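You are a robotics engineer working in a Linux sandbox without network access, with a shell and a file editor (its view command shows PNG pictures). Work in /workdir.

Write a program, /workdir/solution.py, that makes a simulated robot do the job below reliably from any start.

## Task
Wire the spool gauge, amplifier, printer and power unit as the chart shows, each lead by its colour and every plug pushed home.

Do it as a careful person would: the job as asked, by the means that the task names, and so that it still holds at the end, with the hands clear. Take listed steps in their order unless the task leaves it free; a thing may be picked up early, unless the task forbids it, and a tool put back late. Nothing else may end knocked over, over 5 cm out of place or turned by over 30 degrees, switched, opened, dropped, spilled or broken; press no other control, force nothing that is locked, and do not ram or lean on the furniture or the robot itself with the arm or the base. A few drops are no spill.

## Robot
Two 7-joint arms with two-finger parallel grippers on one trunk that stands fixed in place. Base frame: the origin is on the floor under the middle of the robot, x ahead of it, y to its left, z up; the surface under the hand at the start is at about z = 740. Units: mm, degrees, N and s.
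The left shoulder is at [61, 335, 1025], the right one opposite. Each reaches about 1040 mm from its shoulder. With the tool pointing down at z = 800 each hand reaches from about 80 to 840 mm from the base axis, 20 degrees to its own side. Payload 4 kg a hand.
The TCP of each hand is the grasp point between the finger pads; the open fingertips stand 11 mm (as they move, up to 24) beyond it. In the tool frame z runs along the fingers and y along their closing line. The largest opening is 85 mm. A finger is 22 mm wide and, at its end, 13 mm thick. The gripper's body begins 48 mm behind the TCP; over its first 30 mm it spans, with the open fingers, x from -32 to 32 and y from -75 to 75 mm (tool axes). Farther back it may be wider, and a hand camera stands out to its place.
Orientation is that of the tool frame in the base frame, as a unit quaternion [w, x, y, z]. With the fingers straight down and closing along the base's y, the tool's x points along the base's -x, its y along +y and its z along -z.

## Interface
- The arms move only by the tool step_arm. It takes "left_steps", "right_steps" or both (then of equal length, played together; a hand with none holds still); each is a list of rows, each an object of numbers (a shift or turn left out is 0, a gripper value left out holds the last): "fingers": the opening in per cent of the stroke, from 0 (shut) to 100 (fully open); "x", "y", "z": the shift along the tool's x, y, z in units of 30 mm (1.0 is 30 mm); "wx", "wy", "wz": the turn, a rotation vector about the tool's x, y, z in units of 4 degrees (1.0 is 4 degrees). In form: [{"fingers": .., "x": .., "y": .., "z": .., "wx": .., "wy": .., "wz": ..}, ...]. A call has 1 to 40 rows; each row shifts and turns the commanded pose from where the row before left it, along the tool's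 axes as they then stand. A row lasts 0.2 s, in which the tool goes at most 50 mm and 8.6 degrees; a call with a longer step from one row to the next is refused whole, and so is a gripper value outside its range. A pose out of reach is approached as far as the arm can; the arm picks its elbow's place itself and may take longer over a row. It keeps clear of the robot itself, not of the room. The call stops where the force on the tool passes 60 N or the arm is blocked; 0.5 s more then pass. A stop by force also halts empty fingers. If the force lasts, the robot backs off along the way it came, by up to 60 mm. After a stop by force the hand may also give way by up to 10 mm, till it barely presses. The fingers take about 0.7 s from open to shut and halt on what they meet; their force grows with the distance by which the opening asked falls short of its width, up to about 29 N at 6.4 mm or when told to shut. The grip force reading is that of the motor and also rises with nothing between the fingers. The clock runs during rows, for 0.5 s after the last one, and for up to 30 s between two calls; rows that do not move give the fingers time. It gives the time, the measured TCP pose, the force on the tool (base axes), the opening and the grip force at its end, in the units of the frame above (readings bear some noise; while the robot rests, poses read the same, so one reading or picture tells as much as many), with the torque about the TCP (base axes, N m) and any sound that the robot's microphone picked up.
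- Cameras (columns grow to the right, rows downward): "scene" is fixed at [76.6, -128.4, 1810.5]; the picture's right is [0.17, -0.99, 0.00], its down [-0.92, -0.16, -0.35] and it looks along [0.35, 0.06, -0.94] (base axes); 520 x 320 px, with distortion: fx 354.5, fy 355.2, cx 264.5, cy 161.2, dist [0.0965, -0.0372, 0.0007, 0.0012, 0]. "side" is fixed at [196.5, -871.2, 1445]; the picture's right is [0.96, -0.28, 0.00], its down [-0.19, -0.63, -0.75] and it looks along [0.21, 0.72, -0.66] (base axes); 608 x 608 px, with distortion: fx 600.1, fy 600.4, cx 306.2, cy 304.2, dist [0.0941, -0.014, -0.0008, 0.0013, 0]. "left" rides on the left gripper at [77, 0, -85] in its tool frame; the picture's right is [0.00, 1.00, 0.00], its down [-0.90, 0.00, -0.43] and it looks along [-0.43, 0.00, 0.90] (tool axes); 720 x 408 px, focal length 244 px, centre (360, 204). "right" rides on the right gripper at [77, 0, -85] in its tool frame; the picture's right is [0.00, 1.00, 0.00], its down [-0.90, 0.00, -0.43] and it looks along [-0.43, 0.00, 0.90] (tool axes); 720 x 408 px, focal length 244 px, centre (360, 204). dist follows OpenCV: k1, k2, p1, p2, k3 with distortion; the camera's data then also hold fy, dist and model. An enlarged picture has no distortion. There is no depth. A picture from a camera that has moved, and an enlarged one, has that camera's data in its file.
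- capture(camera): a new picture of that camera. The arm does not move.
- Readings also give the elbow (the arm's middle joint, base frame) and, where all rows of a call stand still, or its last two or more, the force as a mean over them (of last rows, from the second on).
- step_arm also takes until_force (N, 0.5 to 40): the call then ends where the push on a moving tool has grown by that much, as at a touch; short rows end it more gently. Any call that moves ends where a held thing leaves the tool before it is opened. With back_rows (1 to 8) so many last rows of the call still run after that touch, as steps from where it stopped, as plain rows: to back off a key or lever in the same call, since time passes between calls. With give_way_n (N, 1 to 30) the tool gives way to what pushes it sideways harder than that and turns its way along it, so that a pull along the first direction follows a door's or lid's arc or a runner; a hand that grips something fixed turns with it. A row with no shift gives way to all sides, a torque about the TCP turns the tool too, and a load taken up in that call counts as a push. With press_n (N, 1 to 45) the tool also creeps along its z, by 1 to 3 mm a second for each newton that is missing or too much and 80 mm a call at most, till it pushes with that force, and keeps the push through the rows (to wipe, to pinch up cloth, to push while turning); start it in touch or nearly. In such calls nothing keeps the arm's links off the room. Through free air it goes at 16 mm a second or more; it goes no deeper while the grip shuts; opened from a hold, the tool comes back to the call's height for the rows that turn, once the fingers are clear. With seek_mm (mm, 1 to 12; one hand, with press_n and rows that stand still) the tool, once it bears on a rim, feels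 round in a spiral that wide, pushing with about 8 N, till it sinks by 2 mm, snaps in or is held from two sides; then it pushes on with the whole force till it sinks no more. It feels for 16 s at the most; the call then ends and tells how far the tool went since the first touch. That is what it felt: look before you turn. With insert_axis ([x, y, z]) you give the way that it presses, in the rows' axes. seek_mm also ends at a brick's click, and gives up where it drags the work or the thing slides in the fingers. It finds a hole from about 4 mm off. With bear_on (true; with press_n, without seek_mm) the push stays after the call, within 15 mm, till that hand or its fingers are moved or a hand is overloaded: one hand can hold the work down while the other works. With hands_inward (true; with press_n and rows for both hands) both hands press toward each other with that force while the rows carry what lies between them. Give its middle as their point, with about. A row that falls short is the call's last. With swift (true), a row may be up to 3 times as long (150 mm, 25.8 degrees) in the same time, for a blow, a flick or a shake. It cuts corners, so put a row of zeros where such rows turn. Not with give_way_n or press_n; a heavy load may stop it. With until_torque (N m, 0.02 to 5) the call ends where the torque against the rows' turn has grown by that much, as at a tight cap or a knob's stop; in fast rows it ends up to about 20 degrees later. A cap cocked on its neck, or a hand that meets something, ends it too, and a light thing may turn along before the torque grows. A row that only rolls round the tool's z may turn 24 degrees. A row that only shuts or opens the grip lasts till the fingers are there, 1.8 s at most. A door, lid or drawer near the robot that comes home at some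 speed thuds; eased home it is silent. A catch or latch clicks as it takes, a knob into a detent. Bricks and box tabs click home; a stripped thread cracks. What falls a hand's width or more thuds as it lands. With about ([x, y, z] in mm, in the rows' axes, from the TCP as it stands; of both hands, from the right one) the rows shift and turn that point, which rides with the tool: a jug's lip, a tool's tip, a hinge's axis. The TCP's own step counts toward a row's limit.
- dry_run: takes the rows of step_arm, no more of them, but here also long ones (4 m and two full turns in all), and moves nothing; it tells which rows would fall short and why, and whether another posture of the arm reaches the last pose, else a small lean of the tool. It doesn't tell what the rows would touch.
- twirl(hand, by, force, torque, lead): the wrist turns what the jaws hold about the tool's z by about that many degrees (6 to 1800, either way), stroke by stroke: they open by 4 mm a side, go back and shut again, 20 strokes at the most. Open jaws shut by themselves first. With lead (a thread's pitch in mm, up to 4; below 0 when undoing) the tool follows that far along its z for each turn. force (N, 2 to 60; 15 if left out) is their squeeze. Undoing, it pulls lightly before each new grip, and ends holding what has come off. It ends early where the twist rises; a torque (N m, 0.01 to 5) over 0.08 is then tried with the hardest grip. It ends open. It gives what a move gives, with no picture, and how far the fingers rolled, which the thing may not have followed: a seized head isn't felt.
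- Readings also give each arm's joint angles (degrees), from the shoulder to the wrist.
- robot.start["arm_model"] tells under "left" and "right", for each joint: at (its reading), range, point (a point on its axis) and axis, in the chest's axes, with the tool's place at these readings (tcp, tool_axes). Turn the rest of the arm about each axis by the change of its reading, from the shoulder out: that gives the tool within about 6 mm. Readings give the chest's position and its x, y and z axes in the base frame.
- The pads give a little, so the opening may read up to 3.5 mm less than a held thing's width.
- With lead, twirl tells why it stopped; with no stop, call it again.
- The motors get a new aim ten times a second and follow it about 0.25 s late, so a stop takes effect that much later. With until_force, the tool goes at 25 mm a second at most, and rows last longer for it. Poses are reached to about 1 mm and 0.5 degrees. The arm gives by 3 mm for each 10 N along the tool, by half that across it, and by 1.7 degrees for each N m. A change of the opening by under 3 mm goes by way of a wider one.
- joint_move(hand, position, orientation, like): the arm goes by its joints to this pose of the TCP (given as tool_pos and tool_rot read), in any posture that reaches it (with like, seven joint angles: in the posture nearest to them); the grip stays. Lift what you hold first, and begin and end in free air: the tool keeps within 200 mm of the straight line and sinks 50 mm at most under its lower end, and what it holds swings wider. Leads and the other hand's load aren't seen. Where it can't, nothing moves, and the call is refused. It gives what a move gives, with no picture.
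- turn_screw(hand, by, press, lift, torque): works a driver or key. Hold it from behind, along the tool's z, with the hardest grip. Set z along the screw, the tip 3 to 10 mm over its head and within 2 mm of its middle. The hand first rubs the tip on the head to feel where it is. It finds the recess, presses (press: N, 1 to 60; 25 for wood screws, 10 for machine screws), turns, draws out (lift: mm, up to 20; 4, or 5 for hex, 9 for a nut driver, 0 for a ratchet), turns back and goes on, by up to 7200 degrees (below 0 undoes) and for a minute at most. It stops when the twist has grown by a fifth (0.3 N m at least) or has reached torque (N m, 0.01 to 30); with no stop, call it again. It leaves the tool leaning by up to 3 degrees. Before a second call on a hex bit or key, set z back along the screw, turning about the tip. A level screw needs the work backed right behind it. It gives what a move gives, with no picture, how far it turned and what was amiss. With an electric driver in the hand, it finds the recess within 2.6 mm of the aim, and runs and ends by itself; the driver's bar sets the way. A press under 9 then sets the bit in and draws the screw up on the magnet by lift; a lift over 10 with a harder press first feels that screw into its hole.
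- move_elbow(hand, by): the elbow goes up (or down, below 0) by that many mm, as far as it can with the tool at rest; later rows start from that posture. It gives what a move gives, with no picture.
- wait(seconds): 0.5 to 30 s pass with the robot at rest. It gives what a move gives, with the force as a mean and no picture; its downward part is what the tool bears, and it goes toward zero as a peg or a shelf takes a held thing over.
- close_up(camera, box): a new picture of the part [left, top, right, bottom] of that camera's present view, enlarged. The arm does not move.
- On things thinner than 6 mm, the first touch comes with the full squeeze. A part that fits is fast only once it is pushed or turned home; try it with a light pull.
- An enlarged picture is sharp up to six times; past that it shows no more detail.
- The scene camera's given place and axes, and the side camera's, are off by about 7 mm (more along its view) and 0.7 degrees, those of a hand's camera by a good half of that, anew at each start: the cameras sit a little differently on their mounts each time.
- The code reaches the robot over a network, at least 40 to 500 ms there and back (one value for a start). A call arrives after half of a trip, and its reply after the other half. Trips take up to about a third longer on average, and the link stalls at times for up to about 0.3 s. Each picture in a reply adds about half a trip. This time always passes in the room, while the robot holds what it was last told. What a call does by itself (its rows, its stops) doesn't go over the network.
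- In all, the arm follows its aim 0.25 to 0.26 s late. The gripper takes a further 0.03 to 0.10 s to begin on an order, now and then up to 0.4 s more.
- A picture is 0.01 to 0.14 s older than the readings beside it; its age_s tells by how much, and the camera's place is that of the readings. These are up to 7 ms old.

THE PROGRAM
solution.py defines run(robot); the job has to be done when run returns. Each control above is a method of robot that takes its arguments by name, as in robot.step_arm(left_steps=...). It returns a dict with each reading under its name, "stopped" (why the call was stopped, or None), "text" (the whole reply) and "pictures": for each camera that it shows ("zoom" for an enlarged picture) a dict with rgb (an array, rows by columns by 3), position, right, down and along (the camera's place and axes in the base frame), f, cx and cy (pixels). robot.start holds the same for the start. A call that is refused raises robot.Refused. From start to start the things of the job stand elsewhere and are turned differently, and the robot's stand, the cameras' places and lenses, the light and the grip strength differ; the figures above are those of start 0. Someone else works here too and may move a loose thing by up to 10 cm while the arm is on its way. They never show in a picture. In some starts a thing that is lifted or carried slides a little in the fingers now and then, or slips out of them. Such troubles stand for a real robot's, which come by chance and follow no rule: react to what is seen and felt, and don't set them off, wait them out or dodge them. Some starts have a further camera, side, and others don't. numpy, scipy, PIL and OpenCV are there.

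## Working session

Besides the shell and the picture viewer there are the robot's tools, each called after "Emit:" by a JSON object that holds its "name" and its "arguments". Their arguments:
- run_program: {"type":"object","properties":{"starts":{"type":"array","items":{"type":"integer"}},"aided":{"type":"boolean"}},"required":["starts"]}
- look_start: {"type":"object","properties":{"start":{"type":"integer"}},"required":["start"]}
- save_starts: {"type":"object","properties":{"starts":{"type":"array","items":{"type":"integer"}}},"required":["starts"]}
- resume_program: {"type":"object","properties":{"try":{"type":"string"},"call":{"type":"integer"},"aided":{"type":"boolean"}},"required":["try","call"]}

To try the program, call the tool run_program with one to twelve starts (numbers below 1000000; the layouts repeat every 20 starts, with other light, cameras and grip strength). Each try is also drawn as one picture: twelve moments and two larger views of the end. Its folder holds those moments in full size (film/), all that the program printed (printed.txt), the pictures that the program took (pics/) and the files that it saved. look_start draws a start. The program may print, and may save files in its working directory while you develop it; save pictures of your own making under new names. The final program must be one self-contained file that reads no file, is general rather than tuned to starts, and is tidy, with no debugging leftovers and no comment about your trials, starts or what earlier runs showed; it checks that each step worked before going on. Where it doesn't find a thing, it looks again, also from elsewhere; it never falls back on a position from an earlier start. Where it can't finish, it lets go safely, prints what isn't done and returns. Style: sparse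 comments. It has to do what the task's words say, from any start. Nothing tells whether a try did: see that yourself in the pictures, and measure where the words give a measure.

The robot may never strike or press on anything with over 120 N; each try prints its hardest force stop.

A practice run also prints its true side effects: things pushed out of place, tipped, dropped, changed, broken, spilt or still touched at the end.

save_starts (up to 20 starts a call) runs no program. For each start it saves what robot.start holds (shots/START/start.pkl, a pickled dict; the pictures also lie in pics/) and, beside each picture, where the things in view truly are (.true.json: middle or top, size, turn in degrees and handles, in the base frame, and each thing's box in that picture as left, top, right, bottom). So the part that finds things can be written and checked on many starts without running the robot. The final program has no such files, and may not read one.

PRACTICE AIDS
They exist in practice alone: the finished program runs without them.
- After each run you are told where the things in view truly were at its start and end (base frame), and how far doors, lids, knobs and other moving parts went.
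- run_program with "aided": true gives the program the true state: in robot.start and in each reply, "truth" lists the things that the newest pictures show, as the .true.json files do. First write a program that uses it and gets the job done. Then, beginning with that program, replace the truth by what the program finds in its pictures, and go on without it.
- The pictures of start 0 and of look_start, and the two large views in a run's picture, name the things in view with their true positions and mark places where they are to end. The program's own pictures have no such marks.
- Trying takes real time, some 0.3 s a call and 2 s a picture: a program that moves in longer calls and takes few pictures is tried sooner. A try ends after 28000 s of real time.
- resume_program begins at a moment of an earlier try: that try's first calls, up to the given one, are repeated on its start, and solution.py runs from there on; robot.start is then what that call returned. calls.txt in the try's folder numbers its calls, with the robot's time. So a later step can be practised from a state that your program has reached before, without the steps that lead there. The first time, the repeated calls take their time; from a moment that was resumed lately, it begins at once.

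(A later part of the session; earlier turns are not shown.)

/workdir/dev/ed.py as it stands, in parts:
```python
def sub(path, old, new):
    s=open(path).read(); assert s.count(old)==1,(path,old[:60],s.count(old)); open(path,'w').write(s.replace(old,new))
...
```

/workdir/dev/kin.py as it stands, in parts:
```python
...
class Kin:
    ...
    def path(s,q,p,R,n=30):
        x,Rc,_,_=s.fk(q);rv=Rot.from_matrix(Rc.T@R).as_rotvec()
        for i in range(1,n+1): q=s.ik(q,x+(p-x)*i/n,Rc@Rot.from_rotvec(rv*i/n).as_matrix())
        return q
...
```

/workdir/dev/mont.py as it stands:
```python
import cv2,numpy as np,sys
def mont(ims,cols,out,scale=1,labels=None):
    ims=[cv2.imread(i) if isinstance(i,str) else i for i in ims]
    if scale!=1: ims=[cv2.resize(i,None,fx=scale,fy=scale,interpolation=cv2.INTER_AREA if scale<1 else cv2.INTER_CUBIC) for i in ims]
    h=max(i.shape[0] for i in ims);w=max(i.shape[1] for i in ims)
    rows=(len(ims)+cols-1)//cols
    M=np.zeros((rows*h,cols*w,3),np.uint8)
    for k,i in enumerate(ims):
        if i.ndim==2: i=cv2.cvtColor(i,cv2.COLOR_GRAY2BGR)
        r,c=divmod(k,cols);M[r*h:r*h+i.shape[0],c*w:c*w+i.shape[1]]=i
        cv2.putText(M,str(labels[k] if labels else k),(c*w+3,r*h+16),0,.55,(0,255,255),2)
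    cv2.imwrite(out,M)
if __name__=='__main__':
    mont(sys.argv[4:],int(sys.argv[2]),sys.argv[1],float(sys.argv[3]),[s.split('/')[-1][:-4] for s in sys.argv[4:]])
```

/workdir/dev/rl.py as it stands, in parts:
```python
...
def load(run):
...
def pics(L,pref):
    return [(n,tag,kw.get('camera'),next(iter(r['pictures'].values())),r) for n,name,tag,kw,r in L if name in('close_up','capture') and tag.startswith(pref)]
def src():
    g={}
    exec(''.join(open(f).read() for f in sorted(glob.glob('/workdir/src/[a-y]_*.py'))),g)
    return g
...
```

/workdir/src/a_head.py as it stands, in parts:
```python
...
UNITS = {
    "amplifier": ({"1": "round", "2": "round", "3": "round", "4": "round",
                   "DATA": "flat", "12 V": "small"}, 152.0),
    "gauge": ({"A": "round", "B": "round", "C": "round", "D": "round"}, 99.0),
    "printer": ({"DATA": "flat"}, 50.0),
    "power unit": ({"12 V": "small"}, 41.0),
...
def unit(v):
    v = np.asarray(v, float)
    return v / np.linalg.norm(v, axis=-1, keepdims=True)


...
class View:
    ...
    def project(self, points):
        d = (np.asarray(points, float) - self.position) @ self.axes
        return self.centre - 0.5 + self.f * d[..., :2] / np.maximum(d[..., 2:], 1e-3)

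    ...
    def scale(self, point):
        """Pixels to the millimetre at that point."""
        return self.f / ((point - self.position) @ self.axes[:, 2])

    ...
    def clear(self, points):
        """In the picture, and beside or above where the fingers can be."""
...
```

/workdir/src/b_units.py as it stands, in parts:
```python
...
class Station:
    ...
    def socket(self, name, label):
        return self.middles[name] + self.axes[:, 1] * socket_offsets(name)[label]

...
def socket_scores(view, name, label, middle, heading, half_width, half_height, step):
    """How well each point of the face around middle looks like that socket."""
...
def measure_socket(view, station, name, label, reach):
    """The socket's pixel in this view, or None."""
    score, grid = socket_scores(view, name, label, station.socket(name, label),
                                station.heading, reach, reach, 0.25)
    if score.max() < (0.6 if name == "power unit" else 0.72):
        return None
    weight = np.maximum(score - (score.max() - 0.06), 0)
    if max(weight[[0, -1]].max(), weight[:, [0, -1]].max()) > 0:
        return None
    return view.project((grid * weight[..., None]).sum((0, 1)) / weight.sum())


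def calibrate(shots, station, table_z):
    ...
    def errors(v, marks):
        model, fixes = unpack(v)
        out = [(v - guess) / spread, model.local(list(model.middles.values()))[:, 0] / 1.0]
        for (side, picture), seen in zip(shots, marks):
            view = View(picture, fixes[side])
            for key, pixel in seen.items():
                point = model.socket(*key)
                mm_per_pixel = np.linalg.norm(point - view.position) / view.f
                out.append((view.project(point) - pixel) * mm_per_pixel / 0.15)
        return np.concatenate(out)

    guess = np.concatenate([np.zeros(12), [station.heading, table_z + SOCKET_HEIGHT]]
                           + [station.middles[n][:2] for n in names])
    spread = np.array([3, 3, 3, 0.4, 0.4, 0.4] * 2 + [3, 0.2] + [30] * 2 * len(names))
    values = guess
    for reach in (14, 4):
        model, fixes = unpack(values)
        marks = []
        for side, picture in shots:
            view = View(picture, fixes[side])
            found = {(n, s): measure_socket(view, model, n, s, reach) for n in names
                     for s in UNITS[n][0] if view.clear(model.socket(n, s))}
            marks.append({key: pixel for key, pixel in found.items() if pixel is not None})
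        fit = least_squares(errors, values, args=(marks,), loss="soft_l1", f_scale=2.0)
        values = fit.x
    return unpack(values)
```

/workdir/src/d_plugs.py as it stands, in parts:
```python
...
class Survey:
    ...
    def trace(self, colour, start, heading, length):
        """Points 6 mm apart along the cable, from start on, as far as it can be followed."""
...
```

```bash
cd /workdir && cat dev/hold.py | head -50; cat dev/hold2.py; cat dev/rl.py
```

```text
import sys,re; sys.path.insert(0,'/workdir/dev')
from rl import *
np.set_printoptions(precision=1,suppress=True,linewidth=200)
for run in sys.argv[1:]:
    L={r[0]:r for r in load(run)}
    T=open(f'/workdir/runs/{run}/trace.txt').read().split('\n')
    for i,l in enumerate(T):
        m=re.match(r'\s+# (\d+) close_up \w+ check_hold (\w+)',l)
        if not m: continue
        n=int(m[1]);c=m[2]
        f=re.findall(r'<\w+ \[([^\]]*)\] h(\S+) p(\S+) s([\d.]+)',T[i+1])
        if not f: continue
        seen,exp=[np.array(x[0].split(),float) for x in f]
        tr=[np.array(t['centre']) for t in L[n][4].get('truth',[]) if t['name']==c+' plug']
        if not tr: continue
        tr=min(tr,key=lambda t:np.linalg.norm(t-seen))
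        if np.abs(tr-exp).max()>1.8 or np.abs(seen-exp).max()>1.8 or abs(float(f[0][2])-float(f[1][2]))>3: print(run,n,c,'true-exp',tr-exp,'seen-exp',seen-exp,'dp',round(float(f[0][2])-float(f[1][2]),1),f[0][3],'FAIL' if any('push_home -> False' in x for x in T[i:i+12]) else '')
import sys,re; sys.path.insert(0,'/workdir/dev')
from rl import *
np.set_printoptions(precision=1,suppress=True,linewidth=200)
g=src();out=[]
for run in sys.argv[1:]:
    L={r[0]:r for r in load(run)}
    sv,fixes=pickle.load(open(f'/workdir/runs/{run}/cal.pkl','rb'))
    T=open(f'/workdir/runs/{run}/trace.txt').read().split('\n')
    for i,l in enumerate(T):
        m=re.match(r'\s+# (\d+) close_up (\w+) check_hold (\w+)',l)
        if not m: continue
        n=int(m[1]);c=m[3]
        f=re.findall(r'<\w+ \[([^\]]*)\] h(\S+) p(\S+) s([\d.]+)',T[i+1])
        if not f: continue
        seen,exp=[g['Plug'](c,np.array(x[0].split(),float),float(x[1]),float(x[2])) for x in f]
        v=g['View'](L[n][4]['pictures']['zoom'],fixes[m[2]])
        e=[[-15,0,0],[15,0,0]]
        sh=(v.project(seen.at(e))-v.project(exp.at(e)))[:,1]/v.scale(seen.middle)
        fail=any('push_home -> False' in x for x in T[i:i+12])
        out.append((c,*sh,seen.pitch-exp.pitch))
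        if np.abs(sh).max()>1.3: print(run,n,c,sh,round(seen.pitch-exp.pitch,1),f[0][3],'FAIL'*fail)
for c in g['COLOURS']:
    a=np.array([o[1:] for o in out if o[0]==c]);print(c,len(a),np.median(a,0),a.std(0))
import pickle,cv2,numpy as np,sys,glob
sys.path.insert(0,'/workdir/dev')
from mont import mont
def load(run):
    out=[]
    f=open(glob.glob('/workdir/runs/'+run+'/log.pkl')[0],'rb')
    while True:
        try: n,name,tag,kw,r=pickle.load(f)
        except Exception: break
        for p in r.get('pictures',{}).values(): p['rgb']=cv2.imdecode(p['rgb'],1)
        out.append((n,name,tag,kw,r))
    return out
def pics(L,pref):
    return [(n,tag,kw.get('camera'),next(iter(r['pictures'].values())),r) for n,name,tag,kw,r in L if name in('close_up','capture') and tag.startswith(pref)]
def src():
    g={}
    exec(''.join(open(f).read() for f in sorted(glob.glob('/workdir/src/[a-y]_*.py'))),g)
    return g
if __name__=='__main__':
    L=load(sys.argv[1]);P=pics(L,tuple(sys.argv[2].split(',')))
    h=int(sys.argv[4]) if len(sys.argv)>4 else 300
    ims=[cv2.resize(p['rgb'][...,::-1],None,fx=h/p['rgb'].shape[0],fy=h/p['rgb'].shape[0],interpolation=cv2.INTER_AREA) for _,_,_,p,_ in P]
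    print([p['rgb'].shape[:2] for _,_,_,p,_ in P][:8])
    mont(ims,int(sys.argv[3]),'/workdir/v/m.png',1,[f'{n} {t}' for n,t,*_ in P])
```

```bash
cd /workdir && python3 dev/hold.py $(cd runs; ls -d 009_*) ; python3 dev/hold2.py $(cd runs; ls -d 009_*)
```

```text
009_start10 108 red true-exp [-0.4 -0.3  0.2] seen-exp [ 1.9  0.2 -1.2] dp 2.3 0.96 
009_start10 182 white true-exp [-1.9 -0.3 -0.3] seen-exp [ 0.9 -0.2 -0.4] dp 0.9 0.59 
009_start10 267 yellow true-exp [-0.7 -0.5  0.3] seen-exp [ 2.6  0.  -1.3] dp 2.7 0.98 
009_start12 124 red true-exp [ 1.  -0.2 -0.7] seen-exp [ 2.8  1.  -0.9] dp 2.7 1.03 
009_start12 179 green true-exp [ 0.8 -0.1 -0.8] seen-exp [ 2.7  0.8 -1.1] dp 2.2 1.00 
009_start12 242 white true-exp [-1.3 -0.8 -0.4] seen-exp [ 1.8  0.  -1.9] dp 2.5 0.59 
009_start12 276 blue true-exp [-0.6  0.2 -0.6] seen-exp [ 0.7  0.4 -2. ] dp 4.5 0.93 
009_start12 295 blue true-exp [-0.9  0.4 -0.1] seen-exp [ 1.6  1.3 -1.9] dp 3.6 1.02 
009_start12 313 white true-exp [-2.   0.5  0.3] seen-exp [-0.1  0.5 -0.4] dp 1.2 0.58 
009_start15 148 red true-exp [ 0.  -0.3 -0.2] seen-exp [ 1.9  0.6 -2.1] dp 1.1 0.98 
009_start15 184 green true-exp [ 0.2  0.2 -0.1] seen-exp [ 2.7  0.8 -2.4] dp 2.1 0.99 
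009_start15 232 white true-exp [-2.8  0.4  1.6] seen-exp [ 1.   0.7 -2.2] dp -3.0 0.58 
009_start15 316 blue true-exp [ 0.  -0.2 -0.5] seen-exp [ 3.2  0.2 -2. ] dp 3.5 1.00 
009_start15 352 green true-exp [ 0.9 -0.3 -0.3] seen-exp [ 3.3  0.  -1.6] dp 3.7 1.05 
009_start15 370 yellow true-exp [ 0.3 -0.3  0.2] seen-exp [ 2.4  0.4 -1. ] dp 3.2 1.10 
009_start15 407 red true-exp [ 0.5 -0.1 -0.8] seen-exp [ 1.8  0.1 -0.8] dp 2.9 1.07 
009_start17 135 red true-exp [-0.5 -0.1  1.8] seen-exp [3.5 4.2 3.2] dp -5.7 0.84 FAIL
009_start17 141 red true-exp [-5.9  0.  -0.6] seen-exp [-2.9  4.3  1.9] dp -1.8 0.90 
009_start17 161 white true-exp [-2.9  0.5  0.5] seen-exp [2.8 4.7 2.3] dp 1.9 0.46 
009_start17 194 green true-exp [ 0.   0.2 -0.2] seen-exp [ 3.   0.9 -1.7] dp 2.3 0.99 
009_start17 227 blue true-exp [-2.4  0.1 -0.5] seen-exp [ 2.4  4.3 -0.1] dp -4.5 0.82 
009_start17 260 yellow true-exp [-1.6  0.2  0.5] seen-exp [2.8 4.2 2.1] dp 2.5 0.89 
009_start17 279 blue true-exp [-1.6 -0.2  0.1] seen-exp [2.2 4.2 2. ] dp 3.8 0.94 
009_start17 297 white true-exp [-1.9 -0.2 -0.5] seen-exp [-2.8  0.  -0.6] dp 2.3 0.28 
009_start17 313 white true-exp [-2.4 -0.4 -0.4] seen-exp [3.1 4.3 1.9] dp 1.0 0.47 
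009_start17 331 green true-exp [-1.7  0.3 -0.2] seen-exp [ 0.5  0.8 -1.2] dp 3.1 1.08 
009_start17 349 yellow true-exp [ 0.   0.5 -0.6] seen-exp [3.5 4.3 2.1] dp 2.3 0.99 
009_start18 196 white true-exp [ 0.6  0.1 -0.2] seen-exp [1.8 0.1 0.1] dp 1.1 0.54 
009_start18 215 green true-exp [ 0.9  0.  -0.6] seen-exp [ 3.1  0.9 -1.3] dp 2.6 0.96 
009_start18 281 blue true-exp [0.6 0.2 0.1] seen-exp [ 3.4  0.9 -2.4] dp 3.6 0.92 
009_start18 299 blue true-exp [-1.5  0.2 -0.5] seen-exp [ 2.3  1.1 -2.7] dp 4.2 0.99 
009_start19 227 white true-exp [-4.2  0.4 -0.3] seen-exp [-1.9  0.6 -1.8] dp 1.1 0.60 
009_start19 259 yellow true-exp [0.  0.4 0.8] seen-exp [ 1.5  0.6 -1.1] dp 5.3 0.97 
009_start19 277 blue true-exp [-0.1 -0.4 -0.2] seen-exp [ 2.4  0.3 -2.5] dp 4.1 1.01 
009_start19 295 white true-exp [-1.1  0.2 -0.7] seen-exp [ 2.   0.6 -2. ] dp 1.1 0.56 
009_start19 332 yellow true-exp [-0.4  0.2 -1. ] seen-exp [ 2.1  0.2 -2. ] dp 2.6 1.07 
009_start21 238 yellow true-exp [ 0.  -0.4 -0.7] seen-exp [ 1.3 -0.2 -2.1] dp 1.4 1.02 
009_start21 271 white true-exp [-1.9  0.3 -0.5] seen-exp [ 0.4  0.3 -2. ] dp 1.3 0.58 
009_start21 339 green true-exp [ 0.1 -0.4  0.4] seen-exp [ 0.5 -0.2 -1. ] dp 5.2 1.03 
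009_start21 357 blue true-exp [ 0.3  0.2 -0.6] seen-exp [ 4.5 -0.3 -2.7] dp 3.7 1.00 
009_start21 375 white true-exp [-1.5  0.3  0.1] seen-exp [ 1.2  0.  -2.1] dp 1.6 0.57 
009_start21 393 yellow true-exp [ 0.6 -0.6  0.3] seen-exp [ 2.8 -0.4 -0.8] dp 4.9 1.06 
009_start21 429 red true-exp [ 0.6 -0.2 -0.5] seen-exp [ 2.4 -0.3 -0.9] dp 1.5 1.05 
009_start23 269 white true-exp [-1.9  0.4 -0.2] seen-exp [ 0.9 -0.2 -2.2] dp 2.3 0.59 
009_start23 340 green true-exp [-1.3  0.1  3.4] seen-exp [ 0.5 -0.3  1.8] dp -11.5 0.94 
009_start23 358 blue true-exp [-0.9  0.4 -0.7] seen-exp [ 2.3  0.  -1.9] dp 3.2 1.03 
009_start24 123 red true-exp [ 0.6  0.1 -0.1] seen-exp [ 2.6  0.8 -1.3] dp 2.7 1.00 
009_start24 159 white true-exp [-3.7 -0.3 -0.3] seen-exp [ 0.1  0.3 -1.7] dp 1.2 0.61 
009_start24 221 yellow true-exp [ 0.4 -0.4 -0.5] seen-exp [ 3.  1. -1.] dp 2.0 1.00 
009_start24 254 blue true-exp [ 0.6 -0.1 -0.4] seen-exp [ 2.3  0.9 -1.2] dp 2.0 0.92 
009_start24 273 blue true-exp [-0.2  0.3  0.4] seen-exp [ 1.2 -0.1 -1.9] dp 2.9 0.98 
009_start24 292 white true-exp [-0.7 -0.5  0. ] seen-exp [ 2.9  0.8 -1.6] dp 1.0 0.56 
009_start34 125 red true-exp [-1.7 -0.3  3.3] seen-exp [ 0.9 -0.2  1.7] dp -8.9 0.97 FAIL
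009_start34 130 red true-exp [-2.4 -0.3  3.2] seen-exp [1.2 0.1 0.9] dp -9.5 1.02 
009_start34 230 white true-exp [-0.6  0.  -0.1] seen-exp [ 2.4  0.1 -0.2] dp 0.8 0.52 
009_start34 262 green true-exp [-0.8  0.3  2.6] seen-exp [ 2.1  0.  -0.7] dp 2.3 0.92 
009_start34 401 blue true-exp [-2.  -0.2  4.5] seen-exp [ 1.6 -0.1  1.9] dp -4.2 0.99 FAIL
009_start34 406 blue true-exp [-1.5 -0.2  3.9] seen-exp [ 1.3 -0.2  1.8] dp -4.7 0.98 FAIL
009_start34 428 blue true-exp [-2.4  0.3  0.9] seen-exp [-0.1  0.7 -0.8] dp -1.2 1.03 FAIL
009_start34 434 blue true-exp [-2.6  0.5  1. ] seen-exp [-0.6  0.9 -0.4] dp -1.3 1.03 
009_start34 454 white true-exp [-2.1 -0.3  0. ] seen-exp [ 0.4  0.  -0.4] dp 1.0 0.55 
009_start8 126 red true-exp [-1.2  0.2  0.7] seen-exp [0.3 0.1 0.6] dp 6.4 0.98 
009_start8 145 green true-exp [ 0.5 -0.2  0.5] seen-exp [ 3.2  0.  -1.5] dp -0.3 0.98 
009_start8 302 blue true-exp [0.  0.  0.1] seen-exp [ 2.1  0.  -1.8] dp 2.9 0.93 
009_start8 326 blue true-exp [-0.9  0.3 -0.4] seen-exp [ 2.3  0.  -2.3] dp 3.5 1.00 
009_start8 446 white true-exp [-1.8  0.1  0.4] seen-exp [ 0.3  0.  -0.8] dp 1.6 0.60 
009_start9 226 yellow true-exp [-2.   0.2 -0.2] seen-exp [-2.2 -0.2  1.1] dp 0.2 1.00 
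009_start9 260 blue true-exp [-0.7 -0.3 -0.1] seen-exp [ 1.9  0.4 -1.1] dp 2.0 0.90 
009_start9 297 white true-exp [-2.4 -0.4 -0.7] seen-exp [-1.3 -0.7  0.3] dp -0.1 0.61 
009_start10 200 green [-1.7 -0.9] 1.7 0.99 
009_start10 304 white [1.6 1.2] -0.3 0.53 
009_start12 124 red [1.1 1.6] 2.7 1.03 
009_start12 276 blue [-1.8 -0.3] 4.5 0.93 
009_start12 367 black [-1.5  0.5] 5.2 0.83 
009_start15 122 black [-0.4 -1.9] -4.2 0.87 FAIL
009_start15 128 black [ 0.  -1.5] -3.9 0.87 FAIL
009_start15 166 black [-1.2 -1.3] -0.3 0.85 
009_start15 232 white [-0.1 -1.6] -3.0 0.58 
009_start15 352 green [0.9 1.6] 3.7 1.05 
009_start15 370 yellow [0.7 1.4] 3.2 1.10 
009_start17 117 black [4.3 4.4] 1.7 0.72 
009_start17 135 red [6.1 3.5] -5.7 0.84 FAIL
009_start17 161 white [3.6 3.9] 1.9 0.46 
009_start17 227 blue [2.9 0.7] -4.5 0.82 
009_start17 260 yellow [3.3 3.9] 2.5 0.89 
009_start17 279 blue [2.6 3.7] 3.8 0.94 
009_start17 297 white [-3.1 -1.9] 2.3 0.28 
009_start17 313 white [3.7 3.6] 1.0 0.47 
009_start17 349 yellow [4.  4.3] 2.3 0.99 
009_start17 386 black [2.4 3.1] 2.8 0.78 
009_start18 165 black [5.7 5.5] 3.2 0.85 
009_start18 196 white [1.3 1.4] 1.1 0.54 
009_start18 215 green [1.1 1.5] 2.6 0.96 
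009_start19 191 black [-1.  -1.6] -3.1 0.86 
009_start19 227 white [-3.  -2.3] 1.1 0.60 
009_start21 220 black [3.9 3.1] 0.9 0.80 
009_start21 271 white [-1.3 -1. ] 1.3 0.58 
009_start21 357 blue [1.1 1.6] 3.7 1.00 
009_start21 393 yellow [0.8 2.1] 4.9 1.06 
009_start23 340 green [ 4.2 -0.8] -11.5 0.94 
009_start24 190 black [-1.6 -1.1] -0.1 0.83 
009_start24 221 yellow [1.4 1.6] 2.0 1.00 
009_start34 125 red [3.7 0. ] -8.9 0.97 FAIL
009_start34 130 red [ 3.5 -0.5] -9.5 1.02 
009_start34 212 black [6.3 5.2] 0.0 0.83 
009_start34 230 white [1.7 1.5] 0.8 0.52 
009_start34 401 blue [3.4 1.6] -4.2 0.99 FAIL
009_start34 406 blue [3.2 1.2] -4.7 0.98 FAIL
009_start34 526 red [-1.3 -0.4] 2.3 1.08 
009_start8 126 red [-0.4  1.8] 6.4 0.98 
009_start8 145 green [1.7 0.9] -0.3 0.98 
009_start9 129 black [6.9 5.8] 0.8 0.87 
009_start9 351 black [-1.3 -0.3] 2.8 0.87 
red 26 [-0.1  0.4  1.6] [1.6 0.9 3.5]
yellow 24 [-0.3  0.2  1.9] [1.3 1.2 1.2]
green 24 [-0.1  0.3  2. ] [1.2 0.7 2.9]
blue 27 [0.  0.5 2. ] [1.3 0.9 2.7]
white 25 [-0.1  0.   1.1] [1.6 1.4 1.1]
black 26 [-0.3  0.3  1.1] [2.5 2.2 2.2]
```

```bash
cd /workdir && python3 - <<'E'
import pickle,numpy as np,glob
np.set_printoptions(precision=2,suppress=True,linewidth=200)
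for r in sorted(glob.glob('runs/00[89]_*')):
    sv,f=pickle.load(open(r+'/cal.pkl','rb'))
    print(r[5:],'L',f['left'],'R',f['right'],sv['middles']['amplifier'],round(sv['heading'],2))
E
python3 dev/rl.py 009_start17 check_hold 7 330
```

```text
008_start0 L [-0.04 -0.15 -1.15  0.19 -0.14 -0.23] R [ 1.13  0.57 -2.66 -0.18  0.31 -0.19] [ 589.78 -104.84  780.56] -0.1
008_start1 L [-2.73  1.77  0.05 -0.31 -0.05  0.04] R [ 4.79 -3.43 -5.41 -0.22 -0.3  -0.02] [ 589.55 -104.21  780.54] -0.0
008_start14 L [ 2.62  2.23  5.14 -0.03 -0.05  0.42] R [-1.74 -0.96  1.14  0.48 -0.19 -0.41] [ 639.67 -204.25  780.57] -0.04
008_start16 L [-2.2   3.13 -2.65  0.36  0.16 -0.74] R [ 2.61 -2.47  0.28 -0.68 -0.15 -0.3 ] [ 589.54 -204.06  780.34] 0.13
008_start2 L [-2.25  1.27 -1.4   0.06  0.54 -0.12] R [ 1.68 -3.83  0.53 -0.08  0.18  0.18] [589.67  -4.73 780.5 ] 0.09
008_start3 L [-2.28  1.69 -7.16 -0.34  0.19 -0.1 ] R [ 0.13  1.17  0.06 -0.04 -0.14 -0.59] [ 639.62 -154.95  780.48] 0.15
008_start4 L [-2.4   5.79 -4.73  0.13 -0.    0.16] R [ 1.64  7.19 -6.54  0.06 -0.24  0.32] [589.49  -4.92 780.49] 0.13
008_start5 L [-1.85  1.87 -4.92 -0.02  0.37 -0.1 ] R [ 6.74 -3.25  1.21  0.   -0.37  0.08] [ 589.13 -104.33  780.36] 0.12
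008_start6 L [-1.64  1.53  4.73  0.07  0.48 -0.49] R [-11.09   2.89   4.46   0.1    0.2    0.07] [ 539.9  -105.05  780.59] 0.12
008_start7 L [ 0.74  3.   -0.44 -0.13 -0.62  0.38] R [-2.79  1.02 -5.32  0.44 -0.16  0.35] [ 539.68 -154.65  780.47] -0.18
009_start10 L [ 3.24 -3.13 -7.28 -0.05  0.56  0.08] R [-1.61  3.63 -8.37 -0.24  0.32 -0.04] [ 589.73 -154.71  780.58] 0.18
009_start12 L [ 0.7  -1.85  3.5  -0.08  0.06 -0.23] R [ 1.48 -3.62  0.31 -0.14 -0.47 -0.05] [689.64 -54.19 780.62] -0.15
009_start15 L [ 4.5  -0.18  3.08  0.03 -0.34  0.11] R [ 3.15 -2.17 -4.92  0.01 -0.37 -0.26] [ 589.78 -104.51  780.53] -0.11
009_start17 L [-3.52  1.67 -5.9   0.21 -0.35 -0.37] R [ 11.83   7.   -10.83   1.23  -1.84  -0.3 ] [ 590.57 -204.13  780.4 ] 0.14
009_start18 L [ 2.08 -1.28 -3.49  0.16  0.18  0.08] R [ 1.45 -0.24  0.76 -0.42 -0.35  0.07] [639.88 -54.31 780.4 ] -0.06
009_start19 L [ 2.86  1.37  4.36  0.14 -0.08 -0.01] R [-0.29  0.85 -0.48  0.24  0.1   0.16] [689.45  -4.58 780.66] -0.05
009_start21 L [-0.88 -0.92 -1.41 -0.   -0.09  0.03] R [ 2.84 -0.11  9.6  -0.32  0.2   0.03] [ 589.43 -105.18  780.51] -0.16
009_start23 L [ 2.43 -0.37  0.81  0.34 -0.23  0.15] R [ 1.58  0.49  4.03 -0.16 -0.43  0.33] [ 639.76 -154.79  780.6 ] -0.14
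009_start24 L [-2.17  2.69 -2.52 -0.52 -0.07 -0.  ] R [ 1.15 -0.55  3.83 -0.21 -0.01 -0.26] [589.28  -4.73 780.5 ] 0.06
009_start34 L [ 1.4  -0.33  2.93 -0.16  0.1   0.14] R [ 1.6   0.6  -4.24  0.11 -0.05 -0.01] [ 639.55 -204.39  780.49] 0.05
009_start8 L [ 5.81  2.33  3.03 -0.09 -0.09  0.04] R [-2.03  0.04 -1.03 -0.2  -0.08  0.54] [589.73  -4.95 780.6 ] -0.12
009_start9 L [-3.88  4.84  2.18 -0.24  0.36  0.18] R [-1.05 -1.91  5.3   0.18 -0.08  0.11] [589.66  -5.36 780.55] -0.14
[(408, 720), (408, 720), (408, 720), (408, 720), (408, 720), (408, 720), (408, 720), (408, 720)]
```

View /workdir/v/m.png

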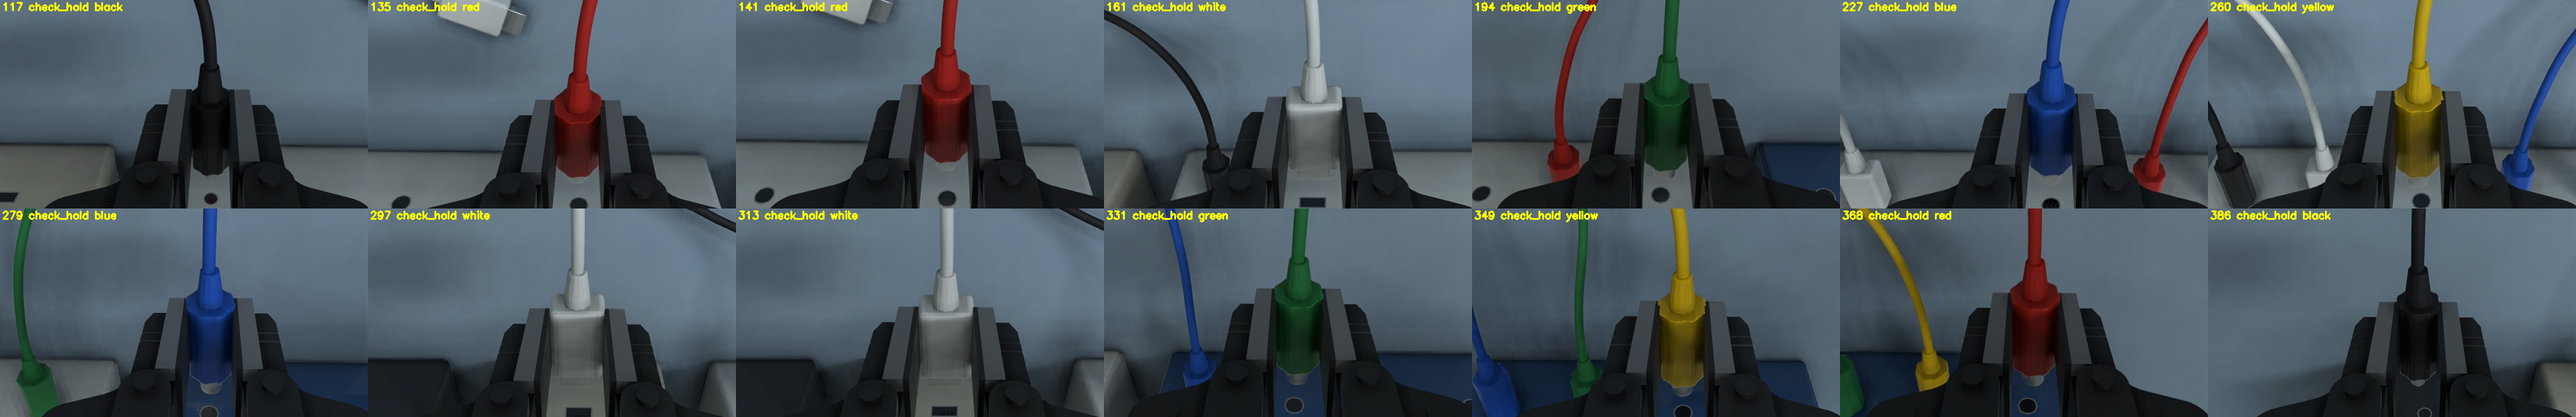

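```bash
cd /workdir && cat > dev/cal.py <<'E'
import sys,re; sys.path.insert(0,'/workdir/dev')
from rl import *
np.set_printoptions(precision=2,suppress=True,linewidth=200)
def setup(run,g):
    L=load(run)
    P=pics(L,('shoot_row',))
    shots=[(p[2],p[3]) for p in P]
    first=[p for p in pics(L,('find_units',))][-1]
    st=g['find_amplifier'](g['View'](first[3]))
    for i in range(0,len(shots)-6,2):
        for name in [n for n in g['UNITS'] if n not in st.middles]:
            m=g['find_unit']([g['View'](p) for _,p in shots[i:i+2]],st,name)
            if m is not None: st.middles[name]=m
    tz=float(re.search(r'feel_table -> ([\d.]+)',open(f'/workdir/runs/{run}/trace.txt').read())[1])
    return L,shots,st,tz
if __name__=='__main__':
    g=src()
    for run in sys.argv[1:]:
        L,shots,st,tz=setup(run,g)
        print(run,tz,{k:v for k,v in st.middles.items()},st.heading)
        ms=g['measure_socket']
        def spy(view,station,name,label,reach):
            r=ms(view,station,name,label,reach)
            p=station.socket(name,label)
            print('   ',reach,np.round(view.position),name,label,None if r is None else (r-view.project(p))*np.linalg.norm(p-view.position)/view.f)
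            return r
        g['measure_socket']=spy
        m,f=g['calibrate'](shots,st,tz)
        g['measure_socket']=ms
        print(m.middles,m.heading,f)
E
python3 dev/cal.py 009_start17 | awk 'NR==1 || /^ *(14|4) \[[ 0-9.]* *-[0-9]*\./ || /amplifier.*array/' | cut -c1-330; python3 dev/rl.py 009_start17 shoot_row 2 400
```

```text
009_start17 740.1 {'amplifier': array([ 588. , -206. ,  780.3]), 'gauge': array([589.68,  80.03, 780.3 ]), 'printer': array([ 588. , -436.5,  780.3]), 'power unit': array([ 587.33, -552.51,  780.3 ])} 0.0
    14 [ 388. -405.  930.] amplifier 3 [-12.18   2.25]
    14 [ 388. -405.  930.] amplifier 4 [-9.05  1.74]
    14 [ 388. -405.  930.] amplifier DATA [-6.53  1.24]
    14 [ 388. -405.  930.] amplifier 12 V [-4.4   0.85]
    14 [ 388. -405.  930.] printer DATA [-0.18  0.11]
    14 [ 388. -405.  930.] power unit 12 V [-0.11 -0.29]
    14 [ 449. -369.  952.] amplifier 12 V [-6.35  5.93]
    14 [ 449. -369.  952.] printer DATA [-0.75  1.67]
    14 [ 449. -369.  952.] power unit 12 V [-0.63  1.21]
    14 [449. -45. 950.] amplifier 1 [14.01  5.66]
    14 [449. -45. 950.] gauge A [ 1.05 -1.62]
    14 [449. -45. 950.] gauge B [ 1.34 -1.53]
    14 [449. -45. 950.] gauge C [ 1.84 -1.38]
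    14 [449. -45. 950.] gauge D [ 2.61 -1.22]
    14 [ 449. -560.  950.] amplifier 1 None
    14 [ 449. -560.  950.] amplifier DATA None
    14 [ 449. -560.  950.] amplifier 12 V [-6.09 -0.02]
    14 [ 449. -560.  950.] gauge B None
    14 [ 449. -560.  950.] gauge C [9.21 8.59]
    14 [ 449. -560.  950.] gauge D None
    14 [ 449. -560.  950.] printer DATA [-2.81  1.03]
    14 [ 449. -560.  950.] power unit 12 V [-3.34  1.15]
    14 [418. -75. 949.] amplifier 1 [7.69 1.56]
    14 [418. -75. 949.] amplifier 2 [9.56 1.41]
    14 [418. -75. 949.] amplifier 3 [12.06  1.27]
    14 [418. -75. 949.] amplifier 4 None
    14 [418. -75. 949.] amplifier DATA None
    14 [418. -75. 949.] gauge A [-4.09  1.7 ]
    14 [418. -75. 949.] gauge B [-2.82  1.34]
    14 [418. -75. 949.] gauge C [-1.65  1.02]
    14 [418. -75. 949.] gauge D [-0.57  0.73]
    14 [ 419. -524.  949.] amplifier 12 V [-10.85   2.91]
    14 [ 419. -524.  949.] printer DATA [-4.34  1.7 ]
    14 [ 419. -524.  949.] power unit 12 V [-4.03  1.35]
    4 [ 385. -395.  941.] amplifier 3 [-3.15  0.34]
    4 [ 385. -395.  941.] amplifier 4 [-1.05  0.06]
    4 [ 385. -395.  941.] amplifier DATA [-0.01 -0.25]
    4 [ 385. -395.  941.] amplifier 12 V [ 0.35 -0.5 ]
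    4 [ 385. -395.  941.] printer DATA [-1.4  -0.02]
    4 [ 385. -395.  941.] power unit 12 V [-3.03  0.55]
    4 [ 451. -359.  964.] amplifier DATA None
    4 [ 451. -359.  964.] amplifier 12 V None
    4 [ 451. -359.  964.] printer DATA [0.58 0.79]
    4 [ 451. -359.  964.] power unit 12 V [-0.17 -0.54]
    4 [448. -50. 956.] amplifier 1 [0.1  0.07]
    4 [448. -50. 956.] amplifier 2 [-0.49 -0.06]
    4 [448. -50. 956.] gauge A [-0.34 -0.05]
    4 [448. -50. 956.] gauge B [-0.23  0.12]
    4 [448. -50. 956.] gauge C [-0.17  0.26]
    4 [448. -50. 956.] gauge D [-0.24  0.32]
    4 [ 440. -554.  962.] amplifier 1 None
    4 [ 440. -554.  962.] amplifier DATA [-1.74 -3.09]
    4 [ 440. -554.  962.] amplifier 12 V [-0.16 -2.43]
    4 [ 440. -554.  962.] gauge B None
    4 [ 440. -554.  962.] gauge C [0.48 0.08]
    4 [ 440. -554.  962.] gauge D None
    4 [ 440. -554.  962.] printer DATA [ 0.11 -1.11]
    4 [ 440. -554.  962.] power unit 12 V [-0.01  0.02]
    4 [414. -78. 955.] amplifier 1 [ 0.57 -0.46]
    4 [414. -78. 955.] amplifier 2 [ 0.32 -0.45]
    4 [414. -78. 955.] amplifier 3 [ 0.01 -0.48]
    4 [414. -78. 955.] amplifier 4 [-0.4  -0.48]
    4 [414. -78. 955.] amplifier DATA [-1.02 -0.49]
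    4 [414. -78. 955.] gauge A [-0.06 -0.07]
    4 [414. -78. 955.] gauge B [ 0.1  -0.03]
    4 [414. -78. 955.] gauge C [ 0.19 -0.03]
    4 [414. -78. 955.] gauge D [ 0.18 -0.02]
    4 [ 415. -514.  961.] amplifier 12 V [-0.2  -0.26]
    4 [ 415. -514.  961.] printer DATA [ 0.25 -0.03]
    4 [ 415. -514.  961.] power unit 12 V [1.2  0.22]
{'amplifier': array([ 590.57, -204.13,  780.35]), 'gauge': array([589.55,  76.03, 780.35]), 'printer': array([ 590.25, -433.26,  780.35]), 'power unit': array([ 588.43, -556.3 ,  780.35])} 0.14071556916350714 {'left': array([-3.52,  1.63, -5.87,  0.21, -0.35, -0.37]), 'right': array([ 11.83,   6.96, -10.8 ,   1.23,  -1.84,  -0.3
[(408, 720), (408, 720), (408, 720), (408, 720), (408, 720), (408, 720), (408, 720), (408, 720)]
```

View /workdir/v/m.png

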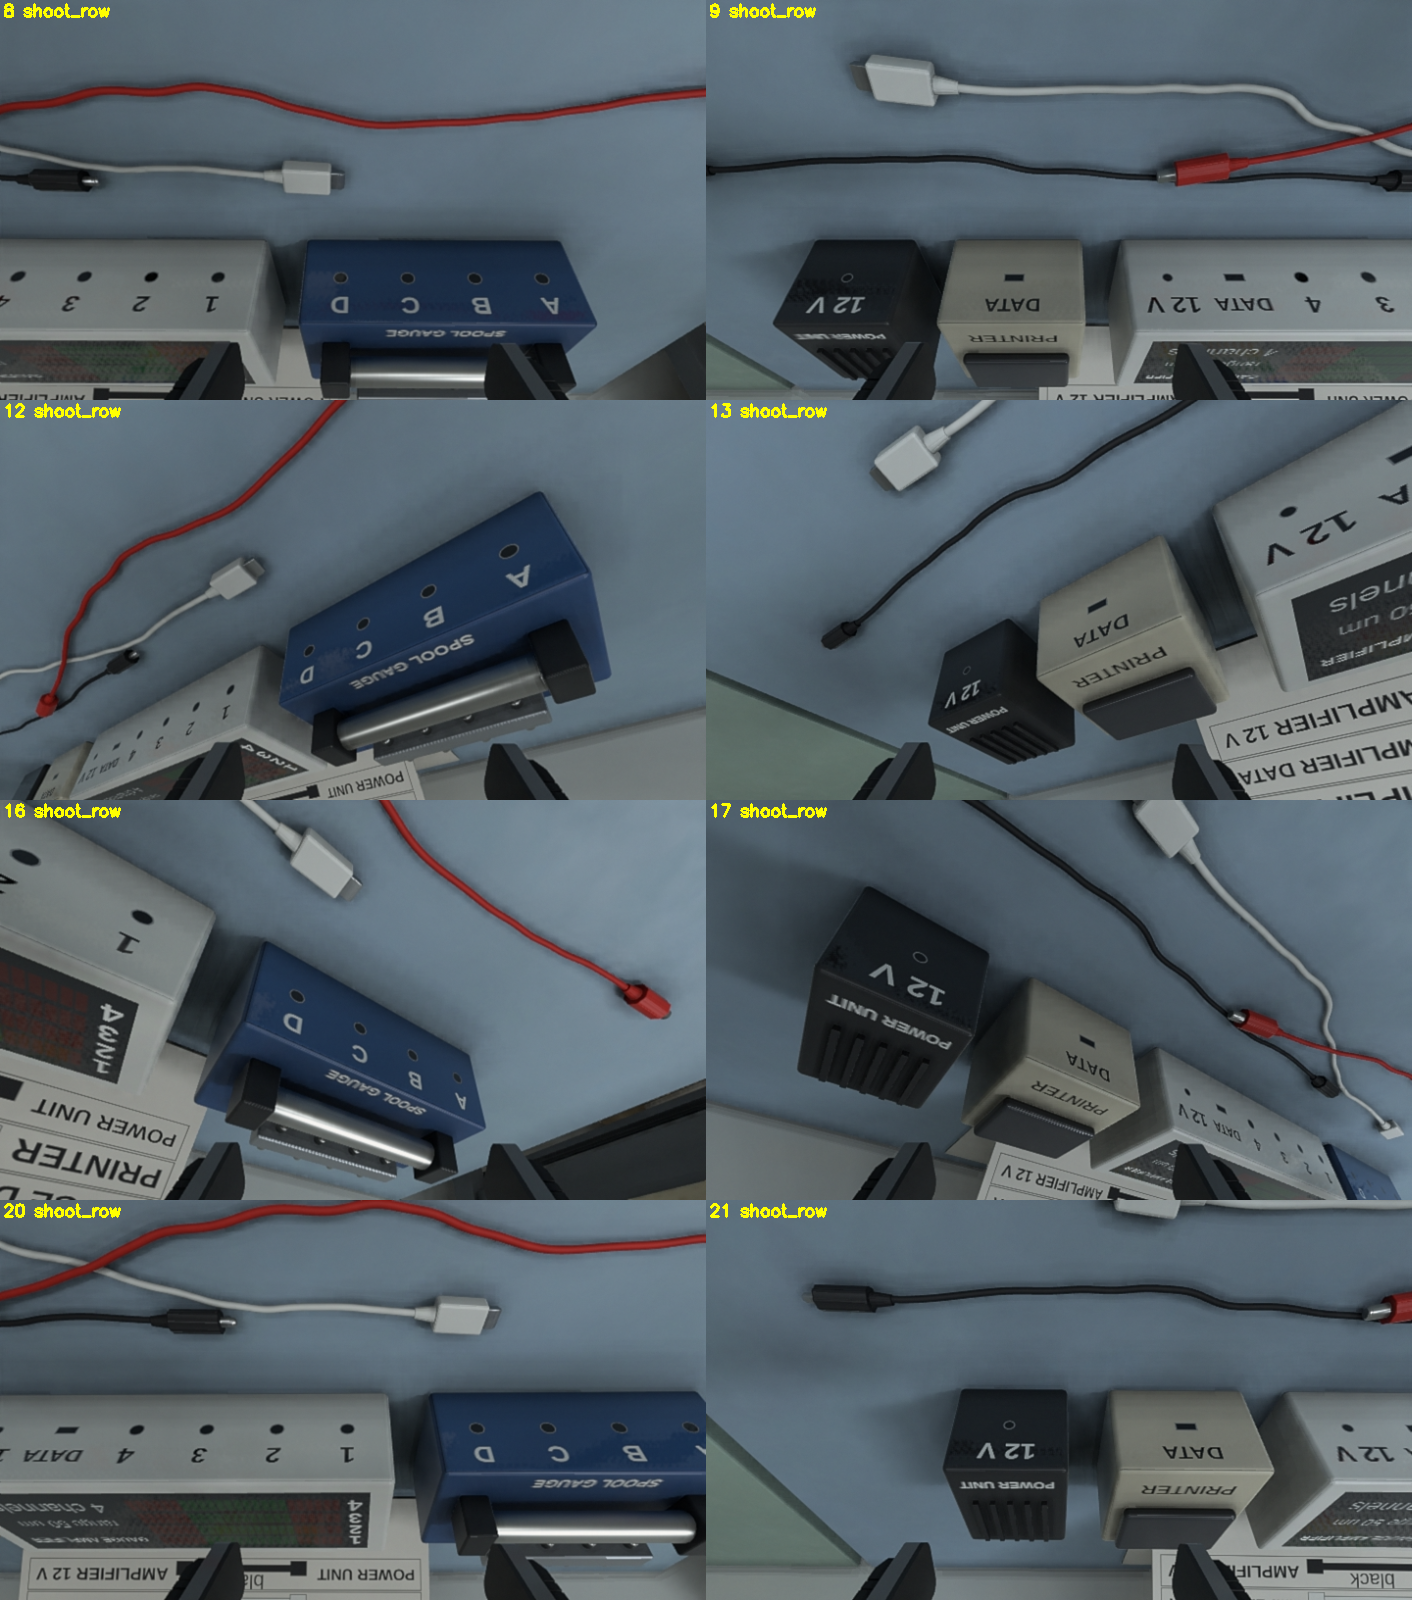

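```bash
cd /workdir && cat dev/ed.py && python3 - <<'E'
exec(open('dev/ed.py').read())
sub(B,'''    """The socket's pixel in this view, or None."""
    score, grid = socket_scores(view, name, label, station.socket(name, label),
                                station.heading, reach, reach, 0.25)
''','''    """The socket's pixel in this view, or None."""
    socket = station.socket(name, label)
    if not view.clear(socket) or unit(socket - view.position) @ station.axes[:, 0] < 0.38:
        return None
    score, grid = socket_scores(view, name, label, socket, station.heading, reach, reach, 0.25)
''')
sub(B,'''            found = {(n, s): measure_socket(view, model, n, s, reach) for n in names
                     for s in UNITS[n][0] if view.clear(model.socket(n, s))}
''','''            found = {(n, s): measure_socket(view, model, n, s, reach)
                     for n in names for s in UNITS[n][0]}
''')
sub(B,'''                mm_per_pixel = np.linalg.norm(point - view.position) / view.f
                out.append((view.project(point) - pixel) * mm_per_pixel / 0.15)
''','''                out.append((view.project(point) - pixel) / view.scale(point) / 0.15)
''')
sub(B,'''    for reach in (14, 4):
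''','''    for reach, loss in [(16, "soft_l1"), (6, "soft_l1"), (3, "cauchy")]:
''')
sub(B,'''        fit = least_squares(errors, values, args=(marks,), loss="soft_l1", f_scale=2.0)
        values = fit.x
''','''        values = least_squares(errors, values, args=(marks,), loss=loss, f_scale=2.5).x
''')
E
cat > dev/cal2.py <<'E'
import sys,re; sys.path.insert(0,'/workdir/dev')
from cal import *
from multiprocessing import Pool
def one(run):
    g=src()
    L,shots,st,tz=setup(run,g)
    m,f=g['calibrate'](shots,st,tz)
    sv,f0=pickle.load(open(f'/workdir/runs/{run}/cal.pkl','rb'))
    res={'left':[],'right':[]}
    for side,p in shots:
        v=g['View'](p,f[side])
        for n in m.middles:
            for s in g['UNITS'][n][0]:
                r=g['measure_socket'](v,m,n,s,3)
                if r is not None: res[side].append(np.linalg.norm(r-v.project(m.socket(n,s)))/v.scale(m.socket(n,s)))
    a=m.middles['amplifier'];t=np.array([round((a[0]-40)/50)*50+40,round((a[1]+5)/50)*50-5])
    err=lambda mm:np.array([mm[n][:2]-t-[0,o] for n,o in [('gauge',280),('amplifier',0),('printer',-230),('power unit',-350)]])
    return f"{run:12} n{[len(r) for r in res.values()]} max{np.array([max(r) for r in res.values()])} dL{np.abs(f['left']-f0['left'])[:3].max():.1f} dR{np.abs(f['right']-f0['right'])[:3].max():.1f} old{np.abs(err(sv['middles'])).max(0)} new{np.abs(err(m.middles)).max(0)} R{f['right']}"
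if __name__=='__main__':
    for l in Pool(6).map(one,sys.argv[1:]): print(l)
E
nproc; time OMP_NUM_THREADS=1 python3 dev/cal2.py $(cd runs; ls -d 00[89]_*)
```

```text
def sub(path, old, new):
    s=open(path).read(); assert s.count(old)==1,(path,old[:60],s.count(old)); open(path,'w').write(s.replace(old,new))
def between(path,a,b,new):
    s=open(path).read(); i=s.index(a); j=s.index(b,i); open(path,'w').write(s[:i]+new+s[j:])
D='src/d_plugs.py';F='src/f_job.py';B='src/b_units.py';E='src/e_arms.py';A='src/a_head.py';C='src/c_chart.py'
2
008_start0   n[28, 16] max[2.43 0.45] dL0.3 dR0.1 old[1.76 0.41] new[1.72 0.35] R[ 1.15  0.5  -2.67 -0.19  0.31 -0.2 ]
008_start1   n[26, 16] max[0.23 1.68] dL0.2 dR2.6 old[0.67 1.36] new[0.56 1.48] R[ 2.24 -4.26 -4.6  -0.42  0.15 -0.01]
008_start14  n[25, 15] max[0.26 1.23] dL0.3 dR0.8 old[1.1  1.53] new[1.22 1.96] R[-1.73 -1.65  0.36  0.31 -0.27 -0.36]
008_start16  n[28, 16] max[1.84 0.39] dL0.2 dR0.5 old[1.23 1.1 ] new[1.13 1.  ] R[ 2.09 -2.41  0.47 -0.67 -0.05 -0.33]
008_start2   n[27, 15] max[0.85 0.91] dL0.4 dR1.4 old[0.83 0.61] new[0.81 0.68] R[ 1.66 -5.25  0.48 -0.33  0.24  0.22]
008_start3   n[28, 16] max[0.29 0.41] dL0.1 dR0.3 old[1.22 0.35] new[1.18 0.35] R[-0.19  1.28  0.21 -0.01 -0.07 -0.61]
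008_start4   n[29, 17] max[0.95 1.7 ] dL0.1 dR0.6 old[1.14 0.37] new[1.11 0.28] R[ 1.35  6.91 -5.99 -0.01 -0.16  0.31]
008_start5   n[28, 16] max[2.12 0.89] dL0.6 dR1.1 old[1.52 1.06] new[1.49 0.98] R[ 6.37 -4.33  1.32 -0.21 -0.25  0.08]
008_start6   n[27, 15] max[0.23 0.45] dL0.1 dR0.3 old[0.92 1.09] new[0.88 1.  ] R[-10.83   3.16   4.33   0.16   0.13   0.06]
008_start7   n[27, 16] max[0.25 1.1 ] dL0.6 dR1.2 old[1.81 0.56] new[2.04 0.08] R[-2.41  2.21 -5.45  0.66 -0.32  0.36]
009_start10  n[29, 17] max[1.05 0.34] dL0.4 dR0.2 old[1.31 0.88] new[1.33 0.93] R[-1.46  3.55 -8.25 -0.25  0.3  -0.1 ]
009_start12  n[27, 16] max[0.21 0.72] dL0.1 dR0.6 old[1.54 1.08] new[1.47 1.12] R[ 0.86 -3.98  0.41 -0.22 -0.37 -0.03]
009_start15  n[27, 16] max[0.58 1.04] dL0.2 dR1.0 old[1.28 1.41] new[1.36 1.06] R[ 3.41 -1.18 -5.05  0.21 -0.46 -0.27]
009_start17  n[29, 16] max[0.38 1.13] dL0.5 dR10.7 old[1.57 1.75] new[0.46 1.21] R[ 1.12 -0.78 -8.31 -0.42  0.19 -0.27]
009_start18  n[28, 16] max[0.34 0.67] dL0.1 dR0.6 old[1.05 1.05] new[1.05 1.05] R[ 0.84 -0.39  0.81 -0.45 -0.24  0.09]
009_start19  n[26, 16] max[0.29 0.59] dL0.2 dR1.2 old[0.84 1.38] new[0.65 1.17] R[-0.07  2.01 -0.5   0.49  0.05  0.12]
009_start21  n[29, 16] max[1.73 0.5 ] dL0.7 dR0.3 old[1.31 0.69] new[1.36 0.72] R[ 2.99  0.14  9.64 -0.27  0.11  0.06]
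009_start23  n[27, 16] max[0.32 0.42] dL0.1 dR0.1 old[1.43 0.21] new[1.54 0.23] R[ 1.71  0.49  3.95 -0.16 -0.48  0.36]
009_start24  n[29, 16] max[0.36 0.56] dL0.4 dR0.2 old[0.91 1.29] new[1.06 1.39] R[ 1.02 -0.39  4.03 -0.16  0.05 -0.35]
009_start34  n[27, 16] max[1.64 0.52] dL0.4 dR0.4 old[0.77 1.02] new[0.78 1.02] R[ 1.23  0.23 -4.14  0.04  0.04  0.  ]
009_start8   n[27, 16] max[0.51 0.56] dL0.1 dR0.2 old[1.4 0.7] new[1.42 0.75] R[-2.19 -0.19 -1.14 -0.25 -0.05  0.56]
009_start9   n[27, 15] max[0.43 0.31] dL0.3 dR0.5 old[1.27 0.98] new[1.33 1.  ] R[-1.3  -2.41  5.36  0.09 -0.04  0.13]
real	1m37.483s
user	3m1.455s
sys	0m7.661s
```

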